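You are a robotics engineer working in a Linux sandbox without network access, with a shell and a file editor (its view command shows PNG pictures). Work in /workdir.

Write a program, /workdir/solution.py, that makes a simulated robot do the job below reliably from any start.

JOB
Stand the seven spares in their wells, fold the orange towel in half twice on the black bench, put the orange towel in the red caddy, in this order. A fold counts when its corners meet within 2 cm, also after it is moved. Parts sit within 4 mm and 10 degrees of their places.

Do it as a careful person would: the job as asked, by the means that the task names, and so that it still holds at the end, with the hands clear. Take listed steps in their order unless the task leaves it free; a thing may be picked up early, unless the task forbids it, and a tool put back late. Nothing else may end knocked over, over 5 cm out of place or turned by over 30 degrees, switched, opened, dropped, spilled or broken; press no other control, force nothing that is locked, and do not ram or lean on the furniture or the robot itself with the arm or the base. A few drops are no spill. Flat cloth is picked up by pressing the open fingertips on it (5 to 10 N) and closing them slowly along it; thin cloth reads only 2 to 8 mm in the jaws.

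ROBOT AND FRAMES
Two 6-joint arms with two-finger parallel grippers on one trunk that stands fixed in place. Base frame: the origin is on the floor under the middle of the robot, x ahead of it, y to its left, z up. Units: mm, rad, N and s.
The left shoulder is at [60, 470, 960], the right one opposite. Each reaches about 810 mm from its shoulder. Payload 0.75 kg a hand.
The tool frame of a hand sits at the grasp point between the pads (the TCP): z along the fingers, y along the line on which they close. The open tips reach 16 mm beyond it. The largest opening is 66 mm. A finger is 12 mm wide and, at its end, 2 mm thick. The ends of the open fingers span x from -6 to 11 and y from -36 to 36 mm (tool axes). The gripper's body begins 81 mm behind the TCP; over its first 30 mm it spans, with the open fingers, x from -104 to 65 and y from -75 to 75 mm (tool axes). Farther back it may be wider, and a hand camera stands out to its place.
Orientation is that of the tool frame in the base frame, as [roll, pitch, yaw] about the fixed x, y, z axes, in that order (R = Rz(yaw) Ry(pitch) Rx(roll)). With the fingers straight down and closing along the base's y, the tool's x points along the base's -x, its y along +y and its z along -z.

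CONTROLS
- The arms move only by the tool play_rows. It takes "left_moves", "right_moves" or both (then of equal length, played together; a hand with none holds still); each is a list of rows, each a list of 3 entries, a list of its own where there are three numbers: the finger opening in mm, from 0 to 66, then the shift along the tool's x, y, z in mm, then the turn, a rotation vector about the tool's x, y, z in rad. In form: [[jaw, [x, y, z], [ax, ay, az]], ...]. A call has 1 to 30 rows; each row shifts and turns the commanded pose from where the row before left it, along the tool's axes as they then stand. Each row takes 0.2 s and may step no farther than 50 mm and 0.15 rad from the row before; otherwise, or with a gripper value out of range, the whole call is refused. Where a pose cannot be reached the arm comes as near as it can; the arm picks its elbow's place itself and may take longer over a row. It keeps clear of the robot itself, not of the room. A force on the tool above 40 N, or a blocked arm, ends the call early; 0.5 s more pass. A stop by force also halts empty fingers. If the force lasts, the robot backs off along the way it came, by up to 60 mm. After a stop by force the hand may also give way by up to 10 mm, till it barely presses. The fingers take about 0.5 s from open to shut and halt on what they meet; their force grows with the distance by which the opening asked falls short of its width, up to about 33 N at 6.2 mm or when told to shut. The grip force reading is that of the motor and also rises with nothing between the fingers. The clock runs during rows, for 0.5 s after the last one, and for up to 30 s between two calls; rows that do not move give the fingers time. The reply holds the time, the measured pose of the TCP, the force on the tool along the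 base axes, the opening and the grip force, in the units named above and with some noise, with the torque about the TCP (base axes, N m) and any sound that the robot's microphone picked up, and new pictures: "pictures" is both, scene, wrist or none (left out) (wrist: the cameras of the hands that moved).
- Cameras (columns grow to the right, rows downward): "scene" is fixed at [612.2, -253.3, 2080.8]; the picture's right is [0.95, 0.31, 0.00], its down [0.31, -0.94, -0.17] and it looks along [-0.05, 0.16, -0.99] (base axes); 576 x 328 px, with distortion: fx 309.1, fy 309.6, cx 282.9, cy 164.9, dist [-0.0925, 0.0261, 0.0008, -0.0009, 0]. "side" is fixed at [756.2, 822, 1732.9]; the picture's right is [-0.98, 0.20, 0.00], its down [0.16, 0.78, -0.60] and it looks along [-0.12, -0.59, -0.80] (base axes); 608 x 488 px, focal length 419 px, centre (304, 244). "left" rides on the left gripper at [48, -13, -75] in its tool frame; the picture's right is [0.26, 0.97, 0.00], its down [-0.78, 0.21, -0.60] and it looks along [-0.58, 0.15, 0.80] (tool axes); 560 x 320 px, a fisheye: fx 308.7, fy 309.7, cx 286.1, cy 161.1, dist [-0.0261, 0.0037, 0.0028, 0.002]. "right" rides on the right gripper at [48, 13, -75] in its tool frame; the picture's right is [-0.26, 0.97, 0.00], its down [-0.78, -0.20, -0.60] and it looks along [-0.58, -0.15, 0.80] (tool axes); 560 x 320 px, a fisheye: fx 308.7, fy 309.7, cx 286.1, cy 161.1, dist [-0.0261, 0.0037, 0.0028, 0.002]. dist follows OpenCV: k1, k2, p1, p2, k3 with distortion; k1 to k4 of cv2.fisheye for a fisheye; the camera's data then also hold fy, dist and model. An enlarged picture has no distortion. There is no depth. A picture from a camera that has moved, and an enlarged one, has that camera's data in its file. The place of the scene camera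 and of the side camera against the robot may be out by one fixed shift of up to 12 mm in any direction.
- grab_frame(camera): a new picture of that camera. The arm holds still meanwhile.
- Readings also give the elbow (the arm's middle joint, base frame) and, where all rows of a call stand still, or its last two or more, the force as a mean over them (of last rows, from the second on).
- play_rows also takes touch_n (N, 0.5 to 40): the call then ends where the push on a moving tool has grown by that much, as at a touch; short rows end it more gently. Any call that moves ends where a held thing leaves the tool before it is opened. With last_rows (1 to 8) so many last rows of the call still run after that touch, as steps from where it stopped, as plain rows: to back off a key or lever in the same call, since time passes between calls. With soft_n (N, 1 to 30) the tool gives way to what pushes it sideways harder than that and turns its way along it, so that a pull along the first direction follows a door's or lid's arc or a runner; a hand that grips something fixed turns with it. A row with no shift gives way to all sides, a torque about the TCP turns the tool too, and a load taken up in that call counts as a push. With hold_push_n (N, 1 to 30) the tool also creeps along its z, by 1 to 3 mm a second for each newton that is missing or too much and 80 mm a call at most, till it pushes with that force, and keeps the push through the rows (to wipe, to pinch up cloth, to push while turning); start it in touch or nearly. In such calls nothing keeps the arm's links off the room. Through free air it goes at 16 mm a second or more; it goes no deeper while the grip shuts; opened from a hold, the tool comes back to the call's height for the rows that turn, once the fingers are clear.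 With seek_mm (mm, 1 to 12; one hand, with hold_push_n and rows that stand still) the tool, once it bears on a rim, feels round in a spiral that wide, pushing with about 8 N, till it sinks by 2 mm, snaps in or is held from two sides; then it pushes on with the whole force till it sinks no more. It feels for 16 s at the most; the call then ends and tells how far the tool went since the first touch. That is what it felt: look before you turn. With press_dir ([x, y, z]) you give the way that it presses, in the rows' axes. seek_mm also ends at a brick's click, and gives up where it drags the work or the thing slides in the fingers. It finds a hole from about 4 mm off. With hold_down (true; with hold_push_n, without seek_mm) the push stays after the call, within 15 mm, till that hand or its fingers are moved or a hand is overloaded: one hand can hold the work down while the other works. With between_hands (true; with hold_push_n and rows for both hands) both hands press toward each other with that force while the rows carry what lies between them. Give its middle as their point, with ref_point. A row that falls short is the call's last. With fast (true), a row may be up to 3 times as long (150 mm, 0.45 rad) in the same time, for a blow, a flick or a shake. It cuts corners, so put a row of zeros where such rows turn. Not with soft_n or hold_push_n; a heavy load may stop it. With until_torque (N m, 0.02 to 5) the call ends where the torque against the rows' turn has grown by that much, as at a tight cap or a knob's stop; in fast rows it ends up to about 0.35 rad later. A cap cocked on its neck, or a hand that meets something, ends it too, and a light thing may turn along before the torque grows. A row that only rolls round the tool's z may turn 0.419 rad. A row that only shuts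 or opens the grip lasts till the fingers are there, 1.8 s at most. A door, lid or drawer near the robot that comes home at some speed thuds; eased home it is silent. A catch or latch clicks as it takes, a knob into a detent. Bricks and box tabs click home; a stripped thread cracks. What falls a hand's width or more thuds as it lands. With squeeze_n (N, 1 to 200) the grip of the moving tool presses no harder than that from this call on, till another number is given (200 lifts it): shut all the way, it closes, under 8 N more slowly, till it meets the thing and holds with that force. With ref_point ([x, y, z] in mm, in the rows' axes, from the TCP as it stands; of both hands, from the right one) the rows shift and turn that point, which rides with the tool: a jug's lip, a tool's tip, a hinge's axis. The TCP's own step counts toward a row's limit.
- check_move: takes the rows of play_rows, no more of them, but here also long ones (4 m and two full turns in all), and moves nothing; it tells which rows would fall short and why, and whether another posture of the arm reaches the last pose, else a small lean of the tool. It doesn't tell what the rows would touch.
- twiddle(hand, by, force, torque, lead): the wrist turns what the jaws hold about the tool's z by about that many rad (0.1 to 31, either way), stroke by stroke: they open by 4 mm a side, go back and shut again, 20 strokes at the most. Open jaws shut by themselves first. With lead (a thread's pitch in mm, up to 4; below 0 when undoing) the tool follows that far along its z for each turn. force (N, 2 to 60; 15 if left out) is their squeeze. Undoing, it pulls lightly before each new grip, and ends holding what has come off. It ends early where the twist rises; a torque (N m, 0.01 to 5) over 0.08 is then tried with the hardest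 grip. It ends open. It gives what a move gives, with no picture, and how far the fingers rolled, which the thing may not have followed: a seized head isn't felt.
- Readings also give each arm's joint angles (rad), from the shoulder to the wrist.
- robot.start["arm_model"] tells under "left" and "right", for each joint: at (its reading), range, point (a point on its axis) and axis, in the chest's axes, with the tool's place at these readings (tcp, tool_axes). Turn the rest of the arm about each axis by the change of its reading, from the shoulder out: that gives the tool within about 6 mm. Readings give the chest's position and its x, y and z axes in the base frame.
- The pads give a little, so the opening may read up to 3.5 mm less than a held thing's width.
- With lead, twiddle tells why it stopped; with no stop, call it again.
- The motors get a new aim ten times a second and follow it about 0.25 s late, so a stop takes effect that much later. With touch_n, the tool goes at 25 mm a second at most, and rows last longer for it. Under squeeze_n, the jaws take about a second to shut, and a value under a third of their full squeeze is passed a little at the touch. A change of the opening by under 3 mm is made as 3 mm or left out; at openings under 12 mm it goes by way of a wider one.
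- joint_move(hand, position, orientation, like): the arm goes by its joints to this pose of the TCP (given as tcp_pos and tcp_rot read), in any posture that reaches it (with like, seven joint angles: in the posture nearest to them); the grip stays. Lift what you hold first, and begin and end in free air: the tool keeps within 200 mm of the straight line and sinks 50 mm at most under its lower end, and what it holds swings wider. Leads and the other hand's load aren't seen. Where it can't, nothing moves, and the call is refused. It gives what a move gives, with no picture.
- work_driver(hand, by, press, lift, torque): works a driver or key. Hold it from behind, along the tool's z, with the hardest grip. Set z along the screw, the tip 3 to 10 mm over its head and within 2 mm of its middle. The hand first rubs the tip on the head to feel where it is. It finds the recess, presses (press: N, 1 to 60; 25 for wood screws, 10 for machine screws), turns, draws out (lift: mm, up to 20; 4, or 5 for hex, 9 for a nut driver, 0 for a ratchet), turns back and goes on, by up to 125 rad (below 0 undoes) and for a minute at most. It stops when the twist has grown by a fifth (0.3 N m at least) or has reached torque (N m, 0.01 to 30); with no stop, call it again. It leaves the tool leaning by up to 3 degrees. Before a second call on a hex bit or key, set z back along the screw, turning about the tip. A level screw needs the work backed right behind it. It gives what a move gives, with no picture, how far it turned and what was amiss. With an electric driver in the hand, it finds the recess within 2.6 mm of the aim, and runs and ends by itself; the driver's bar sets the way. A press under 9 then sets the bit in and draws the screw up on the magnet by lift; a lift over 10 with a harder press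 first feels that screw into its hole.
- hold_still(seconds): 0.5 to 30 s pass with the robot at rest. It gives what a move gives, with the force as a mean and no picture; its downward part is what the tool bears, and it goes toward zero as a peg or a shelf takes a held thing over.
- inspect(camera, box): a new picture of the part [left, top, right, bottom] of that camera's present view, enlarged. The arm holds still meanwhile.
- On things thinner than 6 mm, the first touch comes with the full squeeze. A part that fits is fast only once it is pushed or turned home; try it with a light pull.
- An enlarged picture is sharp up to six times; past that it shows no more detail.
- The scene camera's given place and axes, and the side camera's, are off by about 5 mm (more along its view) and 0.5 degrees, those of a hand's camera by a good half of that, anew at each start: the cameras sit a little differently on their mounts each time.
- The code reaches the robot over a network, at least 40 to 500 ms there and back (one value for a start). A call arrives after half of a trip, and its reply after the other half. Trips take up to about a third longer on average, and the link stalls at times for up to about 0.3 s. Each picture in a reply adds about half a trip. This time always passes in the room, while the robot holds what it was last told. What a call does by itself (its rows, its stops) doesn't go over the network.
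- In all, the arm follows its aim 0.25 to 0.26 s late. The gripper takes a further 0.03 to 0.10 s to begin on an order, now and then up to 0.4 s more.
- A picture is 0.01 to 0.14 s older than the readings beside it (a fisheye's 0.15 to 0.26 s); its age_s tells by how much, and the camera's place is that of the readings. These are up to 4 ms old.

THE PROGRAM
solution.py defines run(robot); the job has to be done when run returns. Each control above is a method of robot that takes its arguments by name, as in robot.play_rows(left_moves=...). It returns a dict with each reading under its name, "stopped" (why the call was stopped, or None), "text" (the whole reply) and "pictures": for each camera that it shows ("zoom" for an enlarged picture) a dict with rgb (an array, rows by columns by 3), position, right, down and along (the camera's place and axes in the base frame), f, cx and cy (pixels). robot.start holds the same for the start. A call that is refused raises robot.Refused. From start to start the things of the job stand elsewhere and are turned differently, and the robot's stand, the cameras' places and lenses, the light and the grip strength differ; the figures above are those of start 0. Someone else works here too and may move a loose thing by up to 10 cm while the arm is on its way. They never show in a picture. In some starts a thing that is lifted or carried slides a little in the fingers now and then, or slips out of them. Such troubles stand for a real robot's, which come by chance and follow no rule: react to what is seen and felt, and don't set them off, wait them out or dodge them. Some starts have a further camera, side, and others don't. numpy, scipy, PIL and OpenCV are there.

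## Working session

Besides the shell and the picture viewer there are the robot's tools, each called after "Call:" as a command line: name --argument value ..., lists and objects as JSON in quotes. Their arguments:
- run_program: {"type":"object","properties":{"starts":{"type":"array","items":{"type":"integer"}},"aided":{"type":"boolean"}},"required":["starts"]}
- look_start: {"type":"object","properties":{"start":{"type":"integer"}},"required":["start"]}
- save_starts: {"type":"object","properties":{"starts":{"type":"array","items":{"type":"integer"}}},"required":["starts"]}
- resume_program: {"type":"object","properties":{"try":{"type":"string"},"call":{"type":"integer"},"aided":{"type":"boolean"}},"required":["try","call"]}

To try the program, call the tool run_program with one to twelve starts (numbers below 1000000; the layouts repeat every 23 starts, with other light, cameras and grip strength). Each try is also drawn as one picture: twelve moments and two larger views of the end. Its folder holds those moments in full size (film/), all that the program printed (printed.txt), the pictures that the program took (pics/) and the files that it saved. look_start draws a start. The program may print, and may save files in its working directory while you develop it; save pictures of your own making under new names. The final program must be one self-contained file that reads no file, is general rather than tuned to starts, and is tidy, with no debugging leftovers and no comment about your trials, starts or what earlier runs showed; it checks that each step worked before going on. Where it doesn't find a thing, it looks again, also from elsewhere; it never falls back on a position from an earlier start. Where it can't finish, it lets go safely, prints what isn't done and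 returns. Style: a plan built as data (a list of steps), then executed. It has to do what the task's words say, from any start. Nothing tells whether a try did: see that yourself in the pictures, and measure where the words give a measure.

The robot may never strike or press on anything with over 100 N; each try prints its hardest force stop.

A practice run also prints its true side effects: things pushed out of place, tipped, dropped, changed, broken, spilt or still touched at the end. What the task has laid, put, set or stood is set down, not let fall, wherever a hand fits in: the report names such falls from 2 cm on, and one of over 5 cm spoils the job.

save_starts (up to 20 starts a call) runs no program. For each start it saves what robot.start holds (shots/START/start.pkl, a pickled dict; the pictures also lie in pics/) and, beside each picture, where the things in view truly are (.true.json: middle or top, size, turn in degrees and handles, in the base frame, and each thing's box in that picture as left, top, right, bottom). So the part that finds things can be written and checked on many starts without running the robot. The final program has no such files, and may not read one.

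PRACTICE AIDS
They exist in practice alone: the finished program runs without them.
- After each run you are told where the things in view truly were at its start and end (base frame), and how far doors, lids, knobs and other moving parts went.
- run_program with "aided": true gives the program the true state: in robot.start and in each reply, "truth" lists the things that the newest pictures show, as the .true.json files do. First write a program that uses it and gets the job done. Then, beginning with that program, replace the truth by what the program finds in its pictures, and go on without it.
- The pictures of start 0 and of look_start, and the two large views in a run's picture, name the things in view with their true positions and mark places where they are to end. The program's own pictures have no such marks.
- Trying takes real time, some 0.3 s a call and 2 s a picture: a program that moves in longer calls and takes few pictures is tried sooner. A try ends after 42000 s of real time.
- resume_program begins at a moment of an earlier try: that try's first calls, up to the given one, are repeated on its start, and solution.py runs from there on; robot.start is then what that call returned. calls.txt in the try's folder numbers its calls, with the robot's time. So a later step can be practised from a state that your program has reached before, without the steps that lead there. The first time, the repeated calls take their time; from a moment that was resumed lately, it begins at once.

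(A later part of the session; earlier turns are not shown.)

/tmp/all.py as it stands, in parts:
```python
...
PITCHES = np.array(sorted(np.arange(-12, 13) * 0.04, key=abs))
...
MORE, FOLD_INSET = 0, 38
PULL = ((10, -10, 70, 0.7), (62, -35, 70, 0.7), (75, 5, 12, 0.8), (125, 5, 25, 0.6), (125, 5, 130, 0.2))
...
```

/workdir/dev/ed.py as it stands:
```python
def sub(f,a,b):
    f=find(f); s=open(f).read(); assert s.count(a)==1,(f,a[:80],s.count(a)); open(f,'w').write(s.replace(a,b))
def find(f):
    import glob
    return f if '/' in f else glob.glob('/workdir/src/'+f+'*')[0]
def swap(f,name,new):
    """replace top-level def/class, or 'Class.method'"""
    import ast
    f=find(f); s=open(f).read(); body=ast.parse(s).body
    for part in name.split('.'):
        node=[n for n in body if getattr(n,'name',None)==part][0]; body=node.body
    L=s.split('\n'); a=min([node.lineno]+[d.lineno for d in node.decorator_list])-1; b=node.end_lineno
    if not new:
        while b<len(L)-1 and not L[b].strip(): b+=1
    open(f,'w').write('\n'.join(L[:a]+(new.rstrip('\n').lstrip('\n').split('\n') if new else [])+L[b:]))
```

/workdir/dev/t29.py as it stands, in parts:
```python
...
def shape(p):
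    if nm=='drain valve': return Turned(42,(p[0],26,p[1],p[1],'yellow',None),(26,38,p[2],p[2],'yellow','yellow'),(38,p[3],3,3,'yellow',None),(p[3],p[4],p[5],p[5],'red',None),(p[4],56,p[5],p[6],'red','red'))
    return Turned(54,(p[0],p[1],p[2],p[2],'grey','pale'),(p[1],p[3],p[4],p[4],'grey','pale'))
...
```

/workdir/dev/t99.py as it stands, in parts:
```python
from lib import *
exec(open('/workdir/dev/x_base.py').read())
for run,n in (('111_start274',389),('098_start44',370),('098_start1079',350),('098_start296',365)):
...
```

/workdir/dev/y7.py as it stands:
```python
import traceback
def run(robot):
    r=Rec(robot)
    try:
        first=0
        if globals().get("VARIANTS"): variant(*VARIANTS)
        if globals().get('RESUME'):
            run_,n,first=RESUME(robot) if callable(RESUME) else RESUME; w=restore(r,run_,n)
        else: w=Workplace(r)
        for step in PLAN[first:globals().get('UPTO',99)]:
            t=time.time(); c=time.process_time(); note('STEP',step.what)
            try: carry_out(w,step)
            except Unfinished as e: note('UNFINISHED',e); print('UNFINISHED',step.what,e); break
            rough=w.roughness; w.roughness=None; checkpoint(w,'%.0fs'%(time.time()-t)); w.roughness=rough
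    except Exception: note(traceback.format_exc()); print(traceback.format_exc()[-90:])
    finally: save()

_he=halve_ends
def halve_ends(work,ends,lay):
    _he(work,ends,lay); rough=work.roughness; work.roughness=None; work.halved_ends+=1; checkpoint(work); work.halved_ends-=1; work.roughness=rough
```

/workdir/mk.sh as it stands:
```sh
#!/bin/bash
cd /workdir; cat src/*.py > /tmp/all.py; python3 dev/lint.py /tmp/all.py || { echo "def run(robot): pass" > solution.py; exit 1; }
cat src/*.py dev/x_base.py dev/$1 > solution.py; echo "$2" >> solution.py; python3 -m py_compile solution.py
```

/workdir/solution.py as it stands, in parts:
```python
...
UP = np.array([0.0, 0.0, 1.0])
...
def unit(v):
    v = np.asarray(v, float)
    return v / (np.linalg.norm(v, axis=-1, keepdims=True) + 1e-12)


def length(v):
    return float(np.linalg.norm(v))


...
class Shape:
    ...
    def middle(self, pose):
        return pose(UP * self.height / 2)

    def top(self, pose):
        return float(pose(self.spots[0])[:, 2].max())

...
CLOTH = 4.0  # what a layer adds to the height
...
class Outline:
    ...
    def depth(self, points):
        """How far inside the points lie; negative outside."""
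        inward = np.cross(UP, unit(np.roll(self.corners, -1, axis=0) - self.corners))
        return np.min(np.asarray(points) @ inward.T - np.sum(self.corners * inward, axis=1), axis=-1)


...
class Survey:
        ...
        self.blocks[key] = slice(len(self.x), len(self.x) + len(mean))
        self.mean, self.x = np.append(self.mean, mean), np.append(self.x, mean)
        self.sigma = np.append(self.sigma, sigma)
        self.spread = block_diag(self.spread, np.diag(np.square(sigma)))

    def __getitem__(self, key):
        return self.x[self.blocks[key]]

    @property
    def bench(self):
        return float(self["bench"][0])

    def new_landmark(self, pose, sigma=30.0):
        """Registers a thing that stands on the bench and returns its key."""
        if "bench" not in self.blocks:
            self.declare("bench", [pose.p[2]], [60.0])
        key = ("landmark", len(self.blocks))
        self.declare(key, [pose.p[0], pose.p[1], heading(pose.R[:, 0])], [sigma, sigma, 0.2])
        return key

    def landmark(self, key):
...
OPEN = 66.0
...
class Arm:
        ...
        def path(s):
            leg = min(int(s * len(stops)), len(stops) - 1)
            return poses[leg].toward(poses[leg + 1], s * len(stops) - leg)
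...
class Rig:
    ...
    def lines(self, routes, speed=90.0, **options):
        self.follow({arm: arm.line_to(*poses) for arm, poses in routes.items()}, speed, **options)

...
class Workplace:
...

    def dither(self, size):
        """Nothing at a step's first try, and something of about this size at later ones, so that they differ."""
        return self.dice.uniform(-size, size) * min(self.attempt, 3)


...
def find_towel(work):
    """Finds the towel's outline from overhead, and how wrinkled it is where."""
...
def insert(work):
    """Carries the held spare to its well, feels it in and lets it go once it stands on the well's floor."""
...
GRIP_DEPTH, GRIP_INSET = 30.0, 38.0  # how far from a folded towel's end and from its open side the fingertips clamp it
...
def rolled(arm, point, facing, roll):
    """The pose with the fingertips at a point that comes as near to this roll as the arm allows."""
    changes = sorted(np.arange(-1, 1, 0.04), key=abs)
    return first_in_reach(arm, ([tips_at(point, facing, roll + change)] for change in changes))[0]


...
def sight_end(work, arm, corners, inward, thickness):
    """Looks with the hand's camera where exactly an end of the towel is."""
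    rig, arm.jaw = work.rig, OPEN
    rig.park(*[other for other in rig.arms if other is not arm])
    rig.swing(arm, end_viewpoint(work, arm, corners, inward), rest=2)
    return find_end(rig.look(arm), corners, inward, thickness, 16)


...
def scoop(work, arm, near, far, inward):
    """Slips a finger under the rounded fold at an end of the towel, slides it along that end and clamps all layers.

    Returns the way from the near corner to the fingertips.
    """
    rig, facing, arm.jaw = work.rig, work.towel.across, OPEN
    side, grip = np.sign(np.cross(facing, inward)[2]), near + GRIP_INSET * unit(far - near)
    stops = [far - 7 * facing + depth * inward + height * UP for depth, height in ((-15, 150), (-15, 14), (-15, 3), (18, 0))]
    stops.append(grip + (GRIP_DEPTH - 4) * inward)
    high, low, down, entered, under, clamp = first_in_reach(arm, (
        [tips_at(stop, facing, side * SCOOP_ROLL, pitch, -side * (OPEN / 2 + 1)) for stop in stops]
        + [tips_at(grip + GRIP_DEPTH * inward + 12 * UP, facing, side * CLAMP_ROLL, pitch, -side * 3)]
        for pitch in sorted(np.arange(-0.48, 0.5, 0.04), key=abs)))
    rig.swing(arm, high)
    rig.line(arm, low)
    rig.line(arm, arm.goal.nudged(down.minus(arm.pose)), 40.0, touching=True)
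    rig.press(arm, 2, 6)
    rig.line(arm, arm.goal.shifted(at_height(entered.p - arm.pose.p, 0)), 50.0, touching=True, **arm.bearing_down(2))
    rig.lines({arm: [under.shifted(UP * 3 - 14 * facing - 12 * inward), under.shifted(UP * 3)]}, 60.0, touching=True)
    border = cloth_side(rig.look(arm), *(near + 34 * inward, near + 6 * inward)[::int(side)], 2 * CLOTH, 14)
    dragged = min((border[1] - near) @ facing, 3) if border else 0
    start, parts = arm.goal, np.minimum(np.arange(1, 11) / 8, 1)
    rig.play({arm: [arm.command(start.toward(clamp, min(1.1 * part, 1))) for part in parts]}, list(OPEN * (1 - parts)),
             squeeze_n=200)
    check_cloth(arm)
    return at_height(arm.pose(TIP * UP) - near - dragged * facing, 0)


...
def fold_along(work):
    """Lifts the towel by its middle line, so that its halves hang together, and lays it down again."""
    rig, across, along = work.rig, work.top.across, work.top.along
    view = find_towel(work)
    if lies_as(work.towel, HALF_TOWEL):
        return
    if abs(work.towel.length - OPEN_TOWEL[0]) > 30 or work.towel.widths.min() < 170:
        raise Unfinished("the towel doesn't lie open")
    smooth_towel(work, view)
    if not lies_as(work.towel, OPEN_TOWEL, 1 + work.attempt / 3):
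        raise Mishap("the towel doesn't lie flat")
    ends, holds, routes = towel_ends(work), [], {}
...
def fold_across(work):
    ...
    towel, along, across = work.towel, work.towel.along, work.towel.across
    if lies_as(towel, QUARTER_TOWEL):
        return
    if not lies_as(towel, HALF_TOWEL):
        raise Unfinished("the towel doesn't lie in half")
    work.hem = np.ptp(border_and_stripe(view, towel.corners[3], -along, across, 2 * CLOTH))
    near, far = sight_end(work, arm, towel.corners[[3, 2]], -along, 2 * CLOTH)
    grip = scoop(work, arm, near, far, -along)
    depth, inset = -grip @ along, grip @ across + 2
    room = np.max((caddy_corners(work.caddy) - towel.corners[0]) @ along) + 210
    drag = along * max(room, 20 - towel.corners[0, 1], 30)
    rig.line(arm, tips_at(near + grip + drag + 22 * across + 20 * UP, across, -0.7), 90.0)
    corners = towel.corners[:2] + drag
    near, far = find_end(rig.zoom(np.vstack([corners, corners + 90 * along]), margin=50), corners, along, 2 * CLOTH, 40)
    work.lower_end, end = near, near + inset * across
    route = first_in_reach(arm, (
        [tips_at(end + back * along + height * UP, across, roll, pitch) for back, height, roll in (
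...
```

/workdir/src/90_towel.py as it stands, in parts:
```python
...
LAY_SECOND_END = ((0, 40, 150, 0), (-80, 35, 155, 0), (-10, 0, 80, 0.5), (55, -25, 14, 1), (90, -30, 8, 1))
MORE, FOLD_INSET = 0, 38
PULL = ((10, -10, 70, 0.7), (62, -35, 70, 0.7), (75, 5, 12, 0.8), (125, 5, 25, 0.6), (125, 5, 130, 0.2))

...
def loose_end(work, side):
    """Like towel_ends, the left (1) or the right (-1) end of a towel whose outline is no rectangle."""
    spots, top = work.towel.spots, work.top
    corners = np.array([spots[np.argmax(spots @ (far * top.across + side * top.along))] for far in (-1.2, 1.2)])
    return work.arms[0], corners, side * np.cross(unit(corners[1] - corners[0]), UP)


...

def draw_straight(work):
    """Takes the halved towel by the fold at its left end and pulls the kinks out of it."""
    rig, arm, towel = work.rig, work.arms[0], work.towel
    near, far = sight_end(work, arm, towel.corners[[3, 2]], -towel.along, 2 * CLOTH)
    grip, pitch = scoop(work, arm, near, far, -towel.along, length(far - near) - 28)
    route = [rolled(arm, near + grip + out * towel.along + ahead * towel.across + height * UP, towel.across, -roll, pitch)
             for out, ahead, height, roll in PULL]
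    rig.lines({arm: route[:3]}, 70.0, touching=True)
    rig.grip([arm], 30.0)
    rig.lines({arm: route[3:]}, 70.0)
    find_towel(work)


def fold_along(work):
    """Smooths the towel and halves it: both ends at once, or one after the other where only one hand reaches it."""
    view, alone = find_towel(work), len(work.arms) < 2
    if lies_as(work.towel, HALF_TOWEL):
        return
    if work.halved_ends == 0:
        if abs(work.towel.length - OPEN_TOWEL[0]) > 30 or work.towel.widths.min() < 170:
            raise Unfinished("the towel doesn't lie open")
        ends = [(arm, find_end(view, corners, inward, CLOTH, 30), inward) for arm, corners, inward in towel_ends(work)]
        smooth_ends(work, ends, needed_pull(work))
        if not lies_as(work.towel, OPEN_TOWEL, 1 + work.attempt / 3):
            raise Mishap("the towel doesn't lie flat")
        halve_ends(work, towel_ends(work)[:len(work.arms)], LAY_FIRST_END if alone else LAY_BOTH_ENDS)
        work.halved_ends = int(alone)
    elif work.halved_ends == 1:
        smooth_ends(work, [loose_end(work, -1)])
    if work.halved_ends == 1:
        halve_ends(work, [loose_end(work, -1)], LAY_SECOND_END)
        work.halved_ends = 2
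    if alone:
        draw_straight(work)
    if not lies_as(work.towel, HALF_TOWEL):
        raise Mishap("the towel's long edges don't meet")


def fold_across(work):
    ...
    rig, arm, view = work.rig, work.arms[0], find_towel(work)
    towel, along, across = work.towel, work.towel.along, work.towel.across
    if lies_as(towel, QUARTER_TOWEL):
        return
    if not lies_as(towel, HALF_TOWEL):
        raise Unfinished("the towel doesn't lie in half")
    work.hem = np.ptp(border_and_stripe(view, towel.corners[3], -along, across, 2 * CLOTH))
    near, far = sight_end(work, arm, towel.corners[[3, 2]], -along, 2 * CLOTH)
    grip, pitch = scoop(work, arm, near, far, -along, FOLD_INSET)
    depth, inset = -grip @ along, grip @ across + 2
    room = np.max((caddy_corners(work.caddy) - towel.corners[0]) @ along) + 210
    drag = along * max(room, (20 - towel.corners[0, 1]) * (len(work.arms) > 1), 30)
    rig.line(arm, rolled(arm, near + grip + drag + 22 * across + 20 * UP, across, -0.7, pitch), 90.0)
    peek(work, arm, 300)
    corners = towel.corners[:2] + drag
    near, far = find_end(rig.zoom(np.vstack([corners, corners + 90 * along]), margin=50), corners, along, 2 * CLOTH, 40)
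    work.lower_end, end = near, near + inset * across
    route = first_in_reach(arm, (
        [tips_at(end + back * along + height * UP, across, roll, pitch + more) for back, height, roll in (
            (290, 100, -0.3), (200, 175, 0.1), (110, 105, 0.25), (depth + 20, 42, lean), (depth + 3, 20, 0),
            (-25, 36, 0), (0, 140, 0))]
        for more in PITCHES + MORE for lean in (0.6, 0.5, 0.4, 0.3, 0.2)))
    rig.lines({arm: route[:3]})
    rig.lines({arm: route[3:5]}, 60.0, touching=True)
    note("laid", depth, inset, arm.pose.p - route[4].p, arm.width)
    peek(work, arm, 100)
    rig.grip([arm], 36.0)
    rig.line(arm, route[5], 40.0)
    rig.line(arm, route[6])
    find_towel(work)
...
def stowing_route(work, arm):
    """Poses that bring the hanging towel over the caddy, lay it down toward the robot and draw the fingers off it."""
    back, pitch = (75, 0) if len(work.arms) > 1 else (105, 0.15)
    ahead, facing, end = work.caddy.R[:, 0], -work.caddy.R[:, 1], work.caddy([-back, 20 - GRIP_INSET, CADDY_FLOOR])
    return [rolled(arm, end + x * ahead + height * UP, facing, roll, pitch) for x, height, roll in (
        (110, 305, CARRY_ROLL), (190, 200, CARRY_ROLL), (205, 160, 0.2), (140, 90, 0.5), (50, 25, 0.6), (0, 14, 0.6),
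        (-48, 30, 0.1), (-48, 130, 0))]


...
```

```bash
cd /workdir && cat > /tmp/e.py <<'EOF'
import sys; sys.path.insert(0,'/workdir/dev')
from ed import *
sub('88','''    rig, facing, arm.jaw = work.rig, work.towel.across, OPEN
    side, grip = np.sign(np.cross(facing, inward)[2]), near + inset * unit(far - near)
''','''    rig, side, arm.jaw = work.rig, np.sign(np.cross(far - near, inward)[2]), OPEN
    facing, grip = side * np.cross(inward, UP), near + inset * unit(far - near)
''')
swap('90','draw_straight','''
def draw_straight(work):
    """Takes the halved towel by the fold at its left end and pulls the kinks out of it."""
    rig, top, (arm, corners, inward) = work.rig, work.top, loose_end(work, 1)
    near, far = sight_end(work, arm, corners, inward, 2 * CLOTH)
    grip, pitch = scoop(work, arm, near, far, np.cross(unit(far - near), UP), length(far - near) - 34)
    route = [rolled(arm, near + grip + out * top.along + ahead * top.across + height * UP, top.across, -roll, pitch)
             for out, ahead, height, roll in PULL]
    rig.lines({arm: route[:3]}, 70.0, touching=True)
    rig.grip([arm], 30.0)
    rig.lines({arm: route[3:]}, 70.0)
    find_towel(work)
''')
sub('90','MORE, FOLD_INSET = 0, 38\n','')
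sub('90','for more in PITCHES + MORE for','for more in PITCHES + 0.04 * work.one_handed for')
sub('90','-along, FOLD_INSET)','-along, GRIP_INSET + 10 * work.one_handed)')
sub('90','depth, inset = -grip @ along, grip @ across + 2','depth, inset = np.array([-along, across]) @ grip + ([-8, 7] if work.one_handed else [0, 2])')
sub('90','drag = along * max(room, (20 - towel.corners[0, 1]) * (len(work.arms) > 1), 30)','drag = along * max(room, 0 if work.one_handed else 20 - towel.corners[0, 1], 30)')
sub('90','(75, 0) if len(work.arms) > 1 else (105, 0.15)','(105, 0.15) if work.one_handed else (75, 0)')
sub('90','view, alone = find_towel(work), len(work.arms) < 2','view = find_towel(work)')
sub('90','LAY_FIRST_END if alone else','LAY_FIRST_END if work.one_handed else')
sub('90','int(alone)','int(work.one_handed)')
sub('90','    if alone:\n','    if work.halved_ends == 2:\n')
sub('90','PULL = ((10, -10, 70, 0.7), (62, -35, 70, 0.7), (75, 5, 12, 0.8), (125, 5, 25, 0.6), (125, 5, 130, 0.2))','PULL = ((10, -10, 70, 0.7), (70, -40, 70, 0.7), (85, -5, 12, 0.8), (135, -5, 25, 0.6), (135, -5, 130, 0.2))')
sub('80','''    def dither(self''','''    @property
    def one_handed(self):
        return len(self.arms) == 1

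    def dither(self''')
EOF
python3 /tmp/e.py; ./mk.sh y7.py "TRIES=6;SHOW=2;peek=lambda *a:0;show=lambda *a:0" && wc -l solution.py; grep -n "thermostat" runs/113_start44/notes.txt | cut -c1-150 | head -30
```

```text
2923 solution.py
24:[33] found thermostat carton (0.52 [ 563.1 -736.8  747.1][-0.2  0.1 52.5])
60:[95] found thermostat carton (0.52 [ 563.1 -736.8  747.1][-0.2  0.1 52.5])
84:[123] STEP stand the thermostat carton in its well
86:[129] HOP thermostat carton right 2.14 [ 563.2 -736.8  747. ][-0.2  0.1 52.4] [  117.9 -1065.3   751.5][  0.    0.  -47.7] [ 0.  0. 48.][180.  10. 
87:[131] sight thermostat carton (0.65 1.00 [ 0.2 -0.3 -1.8  0.1  0.   0.2])
88:[134] sight thermostat carton (0.72 0.74 [-0.  -0.1 -0.6 -0.   0.2  0.1])
93:[140] MISHAP stand the thermostat carton in its well the right hand lost its hold
95:[147] stock thermostat carton None
96:[155] found thermostat carton (0.35 [ 404.  -447.   747.5][ -0.   -1.8 132.3])
101:[155] HOP thermostat carton right 1.87 [ 404.  -447.   747.5][  0.    1.8 -47.7] [  117.9 -1065.3   751.5][  0.    0.  -47.7] [ 0.  0. 48.][180.  
102:[157] sight thermostat carton None
103:[157] MISHAP stand the thermostat carton in its well the thermostat carton isn't where it was seen
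105:[171] found thermostat carton (0.32 [   4.2 -810.4  747.5][ -0.1  -1.6 132.4])
110:[171] HOP thermostat carton right 1.88 [   4.2 -810.4  747.5][  0.1   1.6 -47.6] [  117.9 -1065.3   751.5][  0.    0.  -47.7] [ 0.  0. 48.][180.  
111:[173] sight thermostat carton None
112:[173] MISHAP stand the thermostat carton in its well the thermostat carton isn't where it was seen
114:[188] found thermostat carton (0.33 [ 108.3 -715.9  747.5][ -0.   -1.6 132.2])
119:[188] HOP thermostat carton right 1.77 [ 108.3 -715.9  747.5][  0.    1.6 -47.8] [  117.9 -1065.3   751.5][  0.    0.  -47.7] [ 0.  0. 48.][180.  
120:[190] sight thermostat carton None
121:[190] MISHAP stand the thermostat carton in its well the thermostat carton isn't where it was seen
127:[208] seat thermostat carton False 0.03 1.00 0.46 [-0.   0.3 -0.  -0.4  0.   0.7]
128:[220] sweep thermostat carton (0.30 [  88.  -734.5  747.5][ -0.   -2.7 132.5])
133:[229] HOP thermostat carton right 1.77 [  88.  -734.5  747.5][  0.    2.7 -47.5] [  117.9 -1065.3   751.5][  0.    0.  -47.7] [ 0.  0. 48.][180.  
134:[231] sight thermostat carton None
135:[231] MISHAP stand the thermostat carton in its well the thermostat carton isn't where it was seen
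141:[249] seat thermostat carton False 0.03 1.00 0.48 [ 0.4  0.4 -0.1 -0.3  0.3  0. ]
142:[261] sweep thermostat carton (0.37 [ 332.7 -510.6  747.6][ -1.4   3.6 132.3])
147:[270] HOP thermostat carton right 1.97 [ 332.7 -510.6  747.6][  1.4  -3.6 -47.7] [  117.9 -1065.3   751.5][  0.    0.  -47.7] [ 0.  0. 48.][180.  
148:[272] sight thermostat carton None
149:[272] MISHAP stand the thermostat carton in its well the thermostat carton isn't where it was seen
```

```bash
cd /workdir && cat src/37_spotting.py src/82_stock.py; grep -n "thermostat" runs/113_start44/notes.txt | cut -c1-150 | sed -n 31,42p
```

```text
# ---------------------------------------------------------------- spotting the spares in pictures

HUES = {"blue": (208, 48), "green": (150, 45), "red": (0, 26), "yellow": (48, 24)}  # middle and reach, degrees
TOWEL_LIGHT = np.array([1.0, 0.55, 0.25], np.float32)  # the tint of what the towel throws onto upright faces
DIRECTIONS = 8
OVERHEAD_RANGE = 1400.0
LIKELY = 0.2  # likeness from which a spare counts as recognised


def ramp(x, low, high):
    return np.clip((x - low) / (high - low), 0, 1)


@per_view
def balanced(view):
    """The picture scaled, channel by channel, so that the bench's grey is 1."""
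    rgb = cv2.GaussianBlur(view.rgb, (0, 0), 0.8).astype(np.float32)
    some = rgb[::5, ::5].reshape(-1, 3)
    some = np.vstack([some[(some.min(axis=1) > 35) & (some.max(axis=1) < 235)], [100, 100, 100]])
    casts, cast = np.log(some / some.mean(axis=1, keepdims=True)), np.zeros(3)
    for within in (0.25, 0.12):
        distance = np.linalg.norm(casts - cast, axis=1)
        greys = distance <= max(within, distance.min())
        cast = np.median(casts[greys & (some[:, 2] >= np.percentile(some[greys, 2], 75))], axis=0)
    return rgb / (np.exp(cast) * np.median(some[greys])).astype(np.float32)


@per_view
def rarity(view):
    """For each pixel of an overview, how far its colour is too rare to be that of the towel or the caddy."""
    bins = tuple(np.moveaxis(cv2.GaussianBlur(view.rgb, (0, 0), 1.5) // 8, -1, 0))
    counts = np.bincount(np.ravel_multi_index(bins, (32,) * 3).ravel(), minlength=32 ** 3).reshape((32,) * 3)
    area = 27 * ndimage.uniform_filter(counts.astype(float), 3) * (OVERHEAD_RANGE / view.focal[0]) ** 2
    return 1 - 0.7 * ramp(area, 2500, 5000).astype(np.float32)[bins]


def colour_agreement(rgb, colours, rare):
    """How well balanced pixels agree with these of the COLOURS; glare and deep shade half agree with all."""
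    hue, saturation, value = np.moveaxis(cv2.cvtColor(rgb, cv2.COLOR_RGB2HSV), -1, 0)
    saturation = saturation * value / (value + 0.12)
    grey, bright = ramp(saturation, 0.45, 0.2), ramp(value, 1.1, 1.6)
    middle, reach = np.array([HUES.get(colour, (0, 1)) for colour in COLOURS])[colours].T
    agrees = ramp(np.abs(wrap(hue - middle, 360)), reach, reach / 2) * ramp(saturation, 0.06, 0.2)
    washed_out = ramp(saturation, 0.25, 0.12) * (0.6 * bright + 0.25 * ramp(value, 0.5, 0.3))
    agrees = np.select([colours == COLOURS.index("grey"), colours == COLOURS.index("pale")],
                       [grey, grey * (0.5 + 0.5 * bright)], np.maximum(agrees, washed_out))
    return agrees * rare


@per_view
def edge_maps(view, slack):
    """For each direction, how strong an edge runs that way within slack pixels of each pixel, from 0 to 255."""
    squares = sum((cv2.Sobel(tone, -1, 0, 1) - 1j * cv2.Sobel(tone, -1, 1, 0)) ** 2 for tone in cv2.split(tones(view)))
    power, double = step_power(np.sqrt(np.abs(squares)) / 4, tones(view)[..., 0]), np.angle(squares)
    disc = cv2.getStructuringElement(cv2.MORPH_ELLIPSE, (2 * slack + 1, 2 * slack + 1))
    maps = (power * ramp(np.cos(double - 2 * math.pi * i / DIRECTIONS), 0.55, 0.9) for i in range(DIRECTIONS))
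    return np.array([cv2.dilate(cv2.convertScaleAbs(strength, alpha=255), disc) for strength in maps])


def colour_match(view, shape, pose, shifts=np.zeros((1, 3))):
    """How well the picture shows each of a spare's colours in its place, for each shift of its pose."""
    points, normals, colours, shares = shape.patches(pose.inverse()(view.pose.p))
    pixels, upright = view.pixels(pose(points) + shifts[:, None]), normals @ pose.R[2] < 0.6
    rgb, seen, rare = sample(balanced(view), pixels), in_sight(view, pixels), 1.0
    if view.source[0] == "scene":
        rare = np.where(rgb[..., 0] > np.maximum(1.55 * rgb[..., 2], 0.9), sample(rarity(view), pixels), 1)
    agrees = colour_agreement(rgb, colours, rare)
    for tint in (0.5, 1.0):
        agrees = np.maximum(agrees, 0.7 * upright * colour_agreement(rgb / TOWEL_LIGHT ** tint, colours, rare))
    kinds = 2 * colours + upright
    parts = (kinds[:, None] == np.unique(kinds)) * shares[:, None]
    areas = seen @ parts + 1e-9
    weights = np.sqrt(areas)
    return np.exp(np.sum(weights * np.log(0.05 + (agrees * seen) @ parts / areas), axis=1) / weights.sum(axis=1))


def edge_match(view, maps, shape, pose, shifts):
    """How well the picture shows a spare's edges, for each shift of its pose."""
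    points, tangents = (column[::2] for column in shape.edges(pose.inverse()(view.pose.p)))
    along = view.pixels(pose(points + tangents)) - view.pixels(pose(points))
    layers = np.round(np.arctan2(along[:, 1], along[:, 0]) * DIRECTIONS / math.pi).astype(int) % DIRECTIONS
    pixels = view.pixels(pose(points) + shifts[:, None])
    at, seen = np.clip(np.round(pixels), 0, view.size - 1).astype(int), in_sight(view, pixels)
    strengths = maps[layers, at[..., 1], at[..., 0]] / 255
    return np.sum(strengths * seen, axis=1) / np.maximum(seen.sum(axis=1), 0.7 * len(points))


def hide_behind(view, shape, pose):
    """Marks what a spare hides of a picture."""
    outline = cv2.convexHull(np.round(view.pixels(pose(shape.creases[0]))).astype(np.int32))
    cv2.polylines(cv2.fillConvexPoly(view.hidden, outline, 1), [outline], True, 1, 5)


def fit_spare(view, shape, anchor, freedom, colour_weight=0.5):
    """The best fit of a spare near where it is expected, with its likeness by edges and colours."""
    scale = view.focal[0] / length(shape.middle(anchor) - view.pose.p)
    finest = max(2.5, 1.6 * scale)
    reaches = [reach for reach in (24, 14, 8, 5) if 1.6 * finest < reach < 2 * scale * length(freedom[:2])]
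    fit = Fit(view, shape.edges, anchor, freedom, reaches + [1.6 * finest, finest])
    colour = float(colour_match(view, shape, fit.pose)[0]) ** colour_weight
    score = fit.score
    if abs(fit.pose.R[2, 2]) < 0.3:  # a seam or a stripe looks like a lying spare, but runs on past its ends
        beyond = (fit.pose * Pose(UP * way * (shape.height + 8)) for way in (-1, 1))
        score -= 0.7 * max(Fit(view, shape.edges, pose, loose(1.5, 1.5), [1.6 * finest, finest]).score for pose in beyond)
    fit.likeness = max(score, 0) * colour * min(fit.share / 0.6, 1) / shape.clearness
    return fit


def refit_spare(view, shape, pose, slack, colour_weight=0.5):
    """Fits a spare near a pose; unless that is plain, also as if it leaned on the cloth."""
    def leaning(lean):
        about_middle = carried(pose.p - shape.middle(pose))
        freedom = about_middle @ loose(slack, slack, 1.5, 0.02 + length(lean) / 5, 0.06)
        fit = fit_spare(view, shape, pose.nudged(about_middle[:, 3:] @ lean), freedom, colour_weight)
        fit.likeness *= 1 - 2 * length(lean)
        return fit

    fits = [leaning(np.zeros(3))]
    if pose.R[2, 2] > 0.8 and fits[0].likeness < 0.45:
        fits += [leaning(0.08 * level(way)) for way in np.arange(6) * math.pi / 3]
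    return max(fits, key=lambda fit: fit.likeness)


def spot_spare(view, shape, places, stances, count=4):
    """The best fits of a spare that rests in one of these stances on any of these places, best first."""
    found, pixels = [], view.pixels(places + 25 * UP)
    places, pixels = places[view.holds(pixels)], pixels[view.holds(pixels)]
    if len(places) == 0:
        return []
    far = float(np.median(np.linalg.norm(places - view.pose.p, axis=1)))
    slack = int(np.clip(round(1.6 * view.focal[0] / far), 1, 5))
    maps = edge_maps(view, slack)
    busy = cv2.blur(np.sort(maps[:, ::3, ::3], axis=0)[-1] ** 2, (9 * slack, 9 * slack))
    places = places[busy[(pixels[:, 1] / 3).astype(int), (pixels[:, 0] / 3).astype(int)] > 0.06]
    cells = np.floor(places[:, :2] / min(far / 6, 100)) @ [1, 1000]
    for cell in np.unique(cells):
        middle = places[cells == cell].mean(axis=0)
        shifts = places[cells == cell] - middle
        for rest in shape.rests(stances):
            pose = rest.shifted(middle)
            scores = edge_match(view, maps, shape, pose, shifts)
            best = np.argsort(-scores)[:12]
            if scores[best[0]] > 0.3:
                scores = scores[best] * colour_match(view, shape, pose, shifts[best])
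                found.append((scores.max(), pose.shifted(shifts[best[np.argmax(scores)]])))
    fits = []
    for _, pose in sorted(found, key=lambda f: -f[0]):
        if sum(length(shape.middle(pose) - shape.middle(fit.pose)) < 20 for fit in fits) < 2:
            freedom = carried(pose.p - shape.middle(pose)) @ loose(2.5, 2.5, 1.5, 0.02, 0.1)
            fits.append(fit_spare(view, shape, pose, freedom, 1.0))
            if len(fits) == 2 * count:
                break
    fits += [refit_spare(view, shape, fit.pose, 4.0, 1.0) for fit in sorted(fits, key=lambda fit: -fit.likeness)[:1]]
    return sorted(fits, key=lambda fit: -fit.likeness)


# ---------------------------------------------------------------- taking stock

ARM_REACH = 830.0
FALLEN = ["lying", "upside down"]


def seat_of(caddy, name):
    return caddy * Pose(at_height(well_mouth(name), CADDY_FLOOR))


def on_surfaces(work, points):
    """The points dropped onto what lies under them: the bench, the towel, the caddy's floor or its rack."""
    points, local = np.array(points, float), work.caddy.inverse()(points)[..., :2]
    in_well = np.any([np.linalg.norm(local - well_mouth(name)[:2], axis=-1) < 6 for name in WELLS], axis=0)
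    in_caddy = np.where((local[..., 1] > RACK_EDGE) & ~in_well, RACK_TOP, CADDY_FLOOR)
    points[..., 2] = work.bench + np.where(np.all(np.abs(local) < CADDY_HALF, axis=-1), in_caddy,
                                           CLOTH * (work.towel.depth(points) > 0))
    return points


def places_near(work, centre, radius, step=3.5):
    grid = Plan(Pose(centre), (radius, radius), step).points.reshape(-1, 3)
    return on_surfaces(work, grid[np.linalg.norm(grid - centre, axis=1) <= radius])


def places_in_reach(work, step):
    places = places_near(work, work.top.middle, length(BENCH_SIZE) / 2 + 60, step)
    nearest = np.min([arm.radius(places) for arm in work.arms], axis=0)
    return places[(work.top.depth(places) > -35) & (nearest < ARM_REACH)]


def look_over(work, points):
    """An overhead picture of these points and of what stands on them, with the arms out of the way."""
    work.rig.park(*work.rig.arms)
    points = np.atleast_2d(points)
    return work.rig.overview(np.concatenate([points + [x, y, z] for x, y in 30 * CORNER_SIGNS for z in (0, 90)]))


def without_caddy(work, view):
    """The picture with the caddy's edges hidden, so that they aren't taken for those of a spare."""
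    view, caddy = copy.copy(view), work.caddy
    view.hidden = np.array(getattr(view, "hidden", np.zeros(view.rgb.shape[:2], np.uint8)))
    points, tangents = caddy_edges(caddy.inverse()(view.pose.p))
    starts, ends = (np.round(view.pixels(caddy(points + step * tangents))).astype(int) for step in (-3, 3))
    widths = np.ceil(2.5 * view.focal[0] / np.linalg.norm(caddy(points) - view.pose.p, axis=1)).astype(int)
    for start, end, width in zip(*(column[view.holds(starts, -30)].tolist() for column in (starts, ends, widths))):
        cv2.line(view.hidden, start, end, 1, width)
    return view


def search_spare(work, view, name, places):
    """Fits of a spare as it is expected and, unless that is plain, on these places; weighed by how likely they are."""
    shape, view, fits = SPARES[name], without_caddy(work, view), []
    if name in work.spares:
        fits.append(refit_spare(view, shape, work.spares[name], 4.0))
        fits[0].likeness *= 1.1
    for stances, odds in ((["standing"], 1.0), (FALLEN, 0.8 if name in work.verified else 0.6)):
        if not likeliest(vacant(work, name, fits), 0.55 * odds):
            for fit in spot_spare(view, shape, places, stances, 4 + len(places) // 10000):
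                misses = sum(other == name and length(shape.middle(fit.pose) - place) < 20 for other, place in work.misses)
                strayed = name not in work.verified and on_surfaces(work, fit.pose.p)[2] > work.bench
                fit.likeness *= odds * 0.7 ** (misses + strayed + (work.top.depth(shape.middle(fit.pose)) < 0))
                fits.append(fit)
    return fits


def vacant(work, name, fits):
    """Those fits of a spare that don't lie where another one is."""
    taken = [SPARES[other].middle(pose) for other, pose in work.spares.items() if other != name]
    return [fit for fit in fits if all(length((SPARES[name].middle(fit.pose) - place)[:2]) > 15 for place in taken)]


def recognise(work, view, name, places, least=LIKELY):
    """Notes where a picture shows a spare, and returns its fit or None."""
    best = likeliest(vacant(work, name, search_spare(work, view, name, places)), least)
    if best:
        work.spares[name] = nearest_twin(SPARES[name], best.pose, work.spares.get(name, best.pose))
    return best


def give_up_place(work, name, why):
    """Stops believing that a spare is where it was seen."""
    work.misses.append((name, SPARES[name].middle(work.spares.pop(name))))
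    raise Mishap(why)


def likeliest(fits, least):
    return max((fit for fit in fits if fit.likeness >= least), key=lambda fit: fit.likeness, default=None)


def best_together(fits):
    """Of each spare's fits, the one that makes all spares most likely together, with no two in one place."""
    names, spots, table = list(fits), [], {}
    for row, name in enumerate(names):
        for fit in sorted(fits[name], key=lambda fit: -fit.likeness):
            spots.append(SPARES[name].middle(fit.pose)[:2])
            table.setdefault((row, next(i for i, spot in enumerate(spots) if length(spot - spots[-1]) < 24)), fit)
    gains = np.zeros((len(names), len(spots)))
    for cell, fit in table.items():
        gains[cell] = math.sqrt(fit.likeness)
    return {names[cell[0]]: table[cell] for cell in zip(*linear_sum_assignment(-gains)) if cell in table}


def forget_unverified(work):
    work.spares = {name: pose for name, pose in work.spares.items() if name in work.verified}


def find_missing(work):
    """Searches all of the bench from overhead for the spares whose places aren't known for sure."""
    forget_unverified(work)
    view, places, fits = look_over(work, places_in_reach(work, 40.0)), places_in_reach(work, 4.0), {}
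    for name in SPARES:
        if name not in work.spares:
            least = LIKELY * min(0.8 + 0.3 * sum(other == name for other, _ in work.misses), 1.8)
            fits[name] = [fit for fit in vacant(work, name, search_spare(work, view, name, places)) if fit.likeness >= least]
    for name, fit in best_together(fits).items():
        note("found", name, (fit.likeness, fit.pose))
        work.spares[name] = fit.pose


def take_stock(work):
    """Looks from overhead where the caddy and the towel are, and the spares that aren't in their wells yet."""
    check_caddy(work)
    find_towel(work)
    work.spares.update({name: seat_of(work.caddy, name) for name in work.seated})
    expected = {name: SPARES[name].middle(pose) for name, pose in work.spares.items() if name not in work.seated}
    if expected:
        view = look_over(work, on_surfaces(work, list(expected.values())))
        for name, place in expected.items():
            if not recognise(work, view, name, places_near(work, place, 15)):
                note("stock", name, None)
                del work.spares[name]
    if len(work.spares) < len(SPARES):
        find_missing(work)


def sweep_views(work):
    """Pictures of the bench from the hands' cameras, one after another, each with the point that it looks at."""
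    for arm in work.arms:
        work.rig.park(*[other for other in work.rig.arms if other is not arm])
        middle = heading(work.top.middle - arm.link.shoulder)
        for swing, radius in itertools.product(np.arange(-1.2, 1.3, 0.4), (380, 640)):
            target = at_height(arm.link.shoulder + radius * level(middle + swing), work.bench)
            pose = aimed(arm, target + 340 * UP - 130 * arm.outward(target), target)
            if work.top.depth(target) > -60 and arm.ease(pose) > 0 and in_free_air(work, arm, pose):
                work.rig.swing(arm, pose, rest=2)
                yield work.rig.look(arm), target


def search_from_hands(work, name):
    """Looks for a spare with the hands' cameras, from several places over the bench."""
    forget_unverified(work)
    places, fits = places_in_reach(work, 4.0), []
    for view, target in sweep_views(work):
        fits += vacant(work, name, search_spare(work, view, name, places[np.linalg.norm(places - target, axis=1) < 220]))
        if likeliest(fits, 2.2 * LIKELY):
            break
    best = likeliest(fits, 1.2 * LIKELY)
    note("sweep", name, best and (best.likeness, best.pose))
    if not best:
        work.misses.clear()
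        raise Mishap(f"the {name} was not found")
    work.spares[name] = best.pose
    work.verified.add(name)
    find_missing(work)


155:[289] seat thermostat carton False 0.03 1.00 0.20 [ 0.2  0.2  0.  -0.  -0.   0.3]
156:[301] sweep thermostat carton (0.38 [ 575.2 -831.5  760.3][-35.1  89.8  76.2])
161:[310] HOP thermostat carton right 5.45 [ 575.2 -831.5  760.3][  35.1  -89.8 -103.8] [ 544.5 -459.1  747.5][ 0.   0.  79.8] [ 5.1  0.  54.1][180. -
162:[312] sight thermostat carton (0.55 1.00 [ 1.4 -1.7 -1.8 -0.3 -0.1 -0.4])
169:[329] sight thermostat carton (0.66 1.00 [-0.4 -0.2  0.4 -0.  -0.1 -0.3])
171:[334] HOP thermostat carton right 2.12 [ 543.9 -458.6  744.1][-0.1 -0.  79.8] [  117.9 -1065.3   751.5][  0.    0.  -47.7] [ 0.  0. 48.][180.  10.
172:[336] sight thermostat carton (0.65 1.00 [-0.7 -0.1 -0.2 -0.1  0.1 -0.4])
173:[339] sight thermostat carton (0.65 0.83 [-0.  -0.4  0.3 -0.5  0.2  0.3])
192:[366] seat thermostat carton True 0.71 1.00 0.95 [ 0.4 -0.6 -1.2  0.1 -0.3 -0.4]
295:[526] seat thermostat carton True 0.61 1.00 1.17 [-1.  -0.5 -1.3 -0.   0.2  0.1]
```

```bash
cd /workdir && cat > /tmp/e.py <<'EOF'
import sys; sys.path.insert(0,'/workdir/dev')
from ed import *
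sub('82','''                fit.likeness *= odds * 0.7 ** (misses + strayed + (work.top.depth(shape.middle(fit.pose)) < 0))
''','''                overhang = np.clip(-work.top.depth(shape.middle(fit.pose)) / 8, 0, 3)
                fit.likeness *= odds * 0.7 ** (misses + strayed + overhang)
''')
EOF
python3 /tmp/e.py; ./mk.sh y7.py "TRIES=8;SHOW=2;peek=lambda *a:0;show=lambda *a:0" && wc -l solution.py
```

```text
2924 solution.py
```

Call:
run_program --starts '[44,136,159,274,1056,1148]' --aided true

```text
start 44: the program ran to its end; ended at 927 s after 467 calls; force stops 0; side effects: none; picture: runs/119_start44/film.png
truly, at the start (base frame, mm): grease pot middle [592.0, -853.0, 770.0], turned -93.0 degrees; small descaler bottle middle [698.0, -532.0, 788.0], turned -75.0 degrees; yellow thermostat carton middle [566.0, -739.0, 781.0], turned -38.0 degrees; drain valve middle [485.0, -598.0, 774.0], turned -102.0 degrees; anode rod middle [396.0, -545.0, 794.0], turned -165.0 degrees; sealant stick middle [651.0, -728.0, 782.0], turned -132.0 degrees; blue lamp carton middle [400.0, -626.0, 773.0], turned 73.0 degrees; orange towel middle [299.0, -833.0, 751.0], its own corners [[68.0, -889.0, 749.0], [250.0, -1063.0, 751.0], [525.0, -773.0, 749.0], [349.0, -605.0, 749.0]], 97% lying open; black bench top [370.0, -971.0, 746.0], turned -138.0 degrees; red caddy top [-14.0, -1137.0, 750.0], turned -138.0 degrees; red caddy middle [13.0, -1113.0, 761.0], turned -138.0 degrees
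truly, at the end (base frame, mm): grease pot middle [188.0, -1142.0, 774.0], turned -156.0 degrees; small descaler bottle middle [152.0, -1103.0, 792.0], turned -156.0 degrees; yellow thermostat carton middle [121.0, -1067.0, 785.0], turned -138.0 degrees; drain valve middle [89.0, -1032.0, 778.0], turned -179.0 degrees; anode rod middle [58.0, -1000.0, 798.0], turned 133.0 degrees; sealant stick middle [30.0, -968.0, 786.0], turned -179.0 degrees; blue lamp carton middle [0.0, -935.0, 777.0], turned 43.0 degrees; orange towel middle [-8.0, -1119.0, 761.0], its own corners [[-55.0, -1019.0, 753.0], [-9.0, -1048.0, 753.0], [-57.0, -1007.0, 765.0], [-70.0, -996.0, 755.0]], 29% lying open; black bench top [370.0, -971.0, 746.0], turned -138.0 degrees; red caddy top [-14.0, -1137.0, 750.0], turned -138.0 degrees
While trying to put the towel in the caddy: the towel doesn't lie folded in the caddy
UNFINISHED put the towel in the caddy the towel isn't folded

start 136: the program ran to its end; ended at 1799 s after 792 calls; force stops 0; side effects: none; picture: runs/119_start136/film.png
truly, at the start (base frame, mm): grease pot middle [592.0, -853.0, 772.0], turned -93.0 degrees; small descaler bottle middle [698.0, -532.0, 790.0], turned -75.0 degrees; yellow thermostat carton middle [566.0, -739.0, 783.0], turned -38.0 degrees; drain valve middle [485.0, -598.0, 776.0], turned -102.0 degrees; anode rod middle [396.0, -545.0, 797.0], turned -165.0 degrees; sealant stick middle [651.0, -728.0, 784.0], turned -132.0 degrees; blue lamp carton middle [400.0, -626.0, 776.0], turned 73.0 degrees; orange towel middle [299.0, -833.0, 753.0], its own corners [[68.0, -889.0, 751.0], [250.0, -1063.0, 753.0], [525.0, -773.0, 751.0], [349.0, -605.0, 751.0]], 97% lying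 open; black bench top [370.0, -971.0, 748.0], turned -138.0 degrees; red caddy top [-14.0, -1137.0, 752.0], turned -138.0 degrees
truly, at the end (base frame, mm): grease pot middle [188.0, -1140.0, 776.0], turned -156.0 degrees; small descaler bottle middle [152.0, -1103.0, 794.0], turned -137.0 degrees; yellow thermostat carton middle [120.0, -1068.0, 787.0], turned -138.0 degrees; drain valve middle [89.0, -1033.0, 780.0], turned -168.0 degrees; anode rod middle [59.0, -999.0, 801.0], turned 133.0 degrees; sealant stick middle [29.0, -968.0, 788.0], turned 163.0 degrees; blue lamp carton middle [-1.0, -934.0, 780.0], turned 43.0 degrees; orange towel middle [366.0, -786.0, 762.0], its own corners [[264.0, -787.0, 751.0], [266.0, -822.0, 751.0], [264.0, -800.0, 768.0], [259.0, -812.0, 771.0]], 27% lying open; black bench top [370.0, -971.0, 748.0], turned -138.0 degrees; red caddy top [-14.0, -1137.0, 752.0], turned -138.0 degrees
While trying to stand the thermostat carton in its well: the right hand lost its hold
While trying to stand the thermostat carton in its well: the thermostat carton isn't where it was seen
While trying to square the towel's corners: the towel's corners don't meet
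While trying to square the towel's corners: the towel's corners don't meet
While trying to square the towel's corners: the towel's corners don't meet
While trying to square the towel's corners: the towel's corners don't meet
While trying to square the towel's corners: the towel's corners don't meet
While trying to square the towel's corners: the towel's corners don't meet
While trying to square the towel's corners: the towel's corners don't meet
While trying to square the towel's corners: the towel's corners don't meet
UNFINISHED square the towel's corners it went wrong 8 times

start 159: the program ran to its end; ended at 1687 s after 681 calls; force stops 0; side effects: none; picture: runs/119_start159/film.png
truly, at the start (base frame, mm): grease pot middle [592.0, -853.0, 773.0], turned -93.0 degrees; small descaler bottle middle [698.0, -532.0, 791.0], turned -75.0 degrees; yellow thermostat carton middle [566.0, -739.0, 784.0], turned -38.0 degrees; drain valve middle [485.0, -598.0, 777.0], turned -102.0 degrees; anode rod middle [396.0, -545.0, 797.0], turned -165.0 degrees; sealant stick middle [651.0, -728.0, 785.0], turned -132.0 degrees; blue lamp carton middle [400.0, -626.0, 776.0], turned 73.0 degrees; orange towel middle [299.0, -833.0, 753.0], its own corners [[68.0, -889.0, 752.0], [250.0, -1063.0, 754.0], [525.0, -773.0, 752.0], [349.0, -605.0, 752.0]], 97% lying open; black bench top [370.0, -971.0, 749.0], turned -138.0 degrees; red caddy top [-14.0, -1137.0, 753.0], turned -138.0 degrees
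truly, at the end (base frame, mm): grease pot middle [188.0, -1141.0, 777.0], turned -156.0 degrees; small descaler bottle middle [152.0, -1103.0, 795.0], turned -138.0 degrees; yellow thermostat carton middle [121.0, -1067.0, 788.0], turned -138.0 degrees; drain valve middle [88.0, -1033.0, 781.0], turned -167.0 degrees; anode rod middle [59.0, -1000.0, 801.0], turned 133.0 degrees; sealant stick middle [30.0, -967.0, 789.0], turned -178.0 degrees; blue lamp carton middle [0.0, -934.0, 780.0], turned 45.0 degrees; orange towel middle [354.0, -787.0, 761.0], its own corners [[251.0, -800.0, 751.0], [257.0, -819.0, 751.0], [253.0, -805.0, 773.0], [236.0, -827.0, 751.0]], 27% lying open; black bench top [370.0, -971.0, 749.0], turned -138.0 degrees; red caddy top [-14.0, -1137.0, 753.0], turned -138.0 degrees
While trying to square the towel's corners: the towel's corners don't meet
While trying to square the towel's corners: the towel's corners don't meet
While trying to square the towel's corners: the towel's corners don't meet
While trying to square the towel's corners: the towel's corners don't meet
While trying to square the towel's corners: the towel's corners don't meet
While trying to square the towel's corners: the towel's corners don't meet
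While trying to square the towel's corners: the towel's corners don't meet
While trying to square the towel's corners: the towel's corners don't meet
UNFINISHED square the towel's corners it went wrong 8 times

start 274: the program ran to its end; ended at 1003 s after 502 calls; force stops 0; side effects: none; picture: runs/119_start274/film.png
truly, at the start (base frame, mm): grease pot middle [592.0, -853.0, 771.0], turned -93.0 degrees; small descaler bottle middle [698.0, -532.0, 789.0], turned -75.0 degrees; yellow thermostat carton middle [566.0, -739.0, 782.0], turned -38.0 degrees; drain valve middle [485.0, -598.0, 775.0], turned -102.0 degrees; anode rod middle [396.0, -545.0, 796.0], turned -165.0 degrees; sealant stick middle [651.0, -728.0, 783.0], turned -132.0 degrees; blue lamp carton middle [400.0, -626.0, 775.0], turned 73.0 degrees; orange towel middle [299.0, -833.0, 752.0], its own corners [[68.0, -889.0, 750.0], [250.0, -1063.0, 752.0], [525.0, -773.0, 750.0], [349.0, -605.0, 750.0]], 97% lying open; black bench top [370.0, -971.0, 747.0], turned -138.0 degrees; red caddy top [-14.0, -1137.0, 751.0], turned -138.0 degrees; red caddy middle [13.0, -1113.0, 762.0], turned -138.0 degrees
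truly, at the end (base frame, mm): grease pot middle [188.0, -1141.0, 775.0], turned -156.0 degrees; small descaler bottle middle [151.0, -1103.0, 793.0], turned -154.0 degrees; yellow thermostat carton middle [120.0, -1068.0, 786.0], turned -139.0 degrees; drain valve middle [88.0, -1033.0, 779.0], turned -168.0 degrees; anode rod middle [59.0, -1000.0, 800.0], turned 134.0 degrees; sealant stick middle [30.0, -967.0, 787.0], turned 179.0 degrees; blue lamp carton middle [-1.0, -933.0, 779.0], turned 42.0 degrees; orange towel middle [-23.0, -1110.0, 764.0], its own corners [[-45.0, -1007.0, 760.0], [-60.0, -1011.0, 754.0], [-53.0, -1009.0, 776.0], [-64.0, -998.0, 754.0]], 26% lying open; black bench top [370.0, -971.0, 747.0], turned -138.0 degrees; red caddy top [-14.0, -1137.0, 751.0], turned -138.0 degrees

start 1056: the program ran to its end; ended at 1103 s after 512 calls; force stops 0; side effects: none; picture: runs/119_start1056/film.png
truly, at the start (base frame, mm): grease pot middle [592.0, -853.0, 768.0], turned -93.0 degrees; small descaler bottle middle [698.0, -532.0, 786.0], turned -75.0 degrees; yellow thermostat carton middle [566.0, -739.0, 779.0], turned -38.0 degrees; drain valve middle [485.0, -598.0, 772.0], turned -102.0 degrees; anode rod middle [396.0, -545.0, 793.0], turned -165.0 degrees; sealant stick middle [651.0, -728.0, 780.0], turned -132.0 degrees; blue lamp carton middle [400.0, -626.0, 772.0], turned 73.0 degrees; orange towel middle [299.0, -833.0, 749.0], its own corners [[68.0, -889.0, 747.0], [250.0, -1063.0, 749.0], [525.0, -773.0, 747.0], [349.0, -605.0, 747.0]], 97% lying open; black bench top [370.0, -971.0, 744.0], turned -138.0 degrees; red caddy top [-14.0, -1137.0, 748.0], turned -138.0 degrees; red caddy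 middle [13.0, -1113.0, 759.0], turned -138.0 degrees
truly, at the end (base frame, mm): grease pot middle [187.0, -1142.0, 772.0], turned -156.0 degrees; small descaler bottle middle [151.0, -1103.0, 790.0], turned -153.0 degrees; yellow thermostat carton middle [120.0, -1068.0, 783.0], turned -138.0 degrees; drain valve middle [87.0, -1032.0, 776.0], turned -167.0 degrees; anode rod middle [58.0, -999.0, 797.0], turned 133.0 degrees; sealant stick middle [29.0, -968.0, 784.0], turned -179.0 degrees; blue lamp carton middle [0.0, -936.0, 776.0], turned 42.0 degrees; orange towel middle [-28.0, -1108.0, 760.0], its own corners [[-54.0, -998.0, 756.0], [-58.0, -1003.0, 751.0], [-56.0, -1005.0, 768.0], [-71.0, -996.0, 764.0]], 27% lying open; black bench top [370.0, -971.0, 744.0], turned -138.0 degrees; red caddy top [-14.0, -1137.0, 748.0], turned -138.0 degrees

start 1148: the program ran to its end; ended at 966 s after 484 calls; force stops 0; side effects: none; picture: runs/119_start1148/film.png
truly, at the start (base frame, mm): grease pot middle [592.0, -853.0, 768.0], turned -93.0 degrees; small descaler bottle middle [698.0, -532.0, 786.0], turned -75.0 degrees; yellow thermostat carton middle [566.0, -739.0, 779.0], turned -38.0 degrees; drain valve middle [485.0, -598.0, 772.0], turned -102.0 degrees; anode rod middle [396.0, -545.0, 792.0], turned -165.0 degrees; sealant stick middle [651.0, -728.0, 780.0], turned -132.0 degrees; blue lamp carton middle [400.0, -626.0, 771.0], turned 73.0 degrees; orange towel middle [299.0, -833.0, 749.0], its own corners [[68.0, -889.0, 747.0], [250.0, -1063.0, 749.0], [525.0, -773.0, 747.0], [349.0, -605.0, 747.0]], 97% lying open; black bench top [370.0, -971.0, 744.0], turned -138.0 degrees; red caddy top [-14.0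, -1137.0, 748.0], turned -138.0 degrees
truly, at the end (base frame, mm): grease pot middle [188.0, -1141.0, 772.0], turned -156.0 degrees; small descaler bottle middle [152.0, -1103.0, 790.0], turned -152.0 degrees; yellow thermostat carton middle [120.0, -1068.0, 783.0], turned -138.0 degrees; drain valve middle [89.0, -1033.0, 776.0], turned -166.0 degrees; anode rod middle [58.0, -999.0, 796.0], turned 132.0 degrees; sealant stick middle [30.0, -967.0, 784.0], turned -178.0 degrees; blue lamp carton middle [-1.0, -934.0, 775.0], turned 44.0 degrees; orange towel middle [-33.0, -1116.0, 760.0], its own corners [[-79.0, -1003.0, 755.0], [-64.0, -1017.0, 751.0], [-79.0, -1022.0, 768.0], [-70.0, -1004.0, 768.0]], 28% lying open; black bench top [370.0, -971.0, 744.0], turned -138.0 degrees; red caddy top [-14.0, -1137.0, 748.0], turned -138.0 degrees
```

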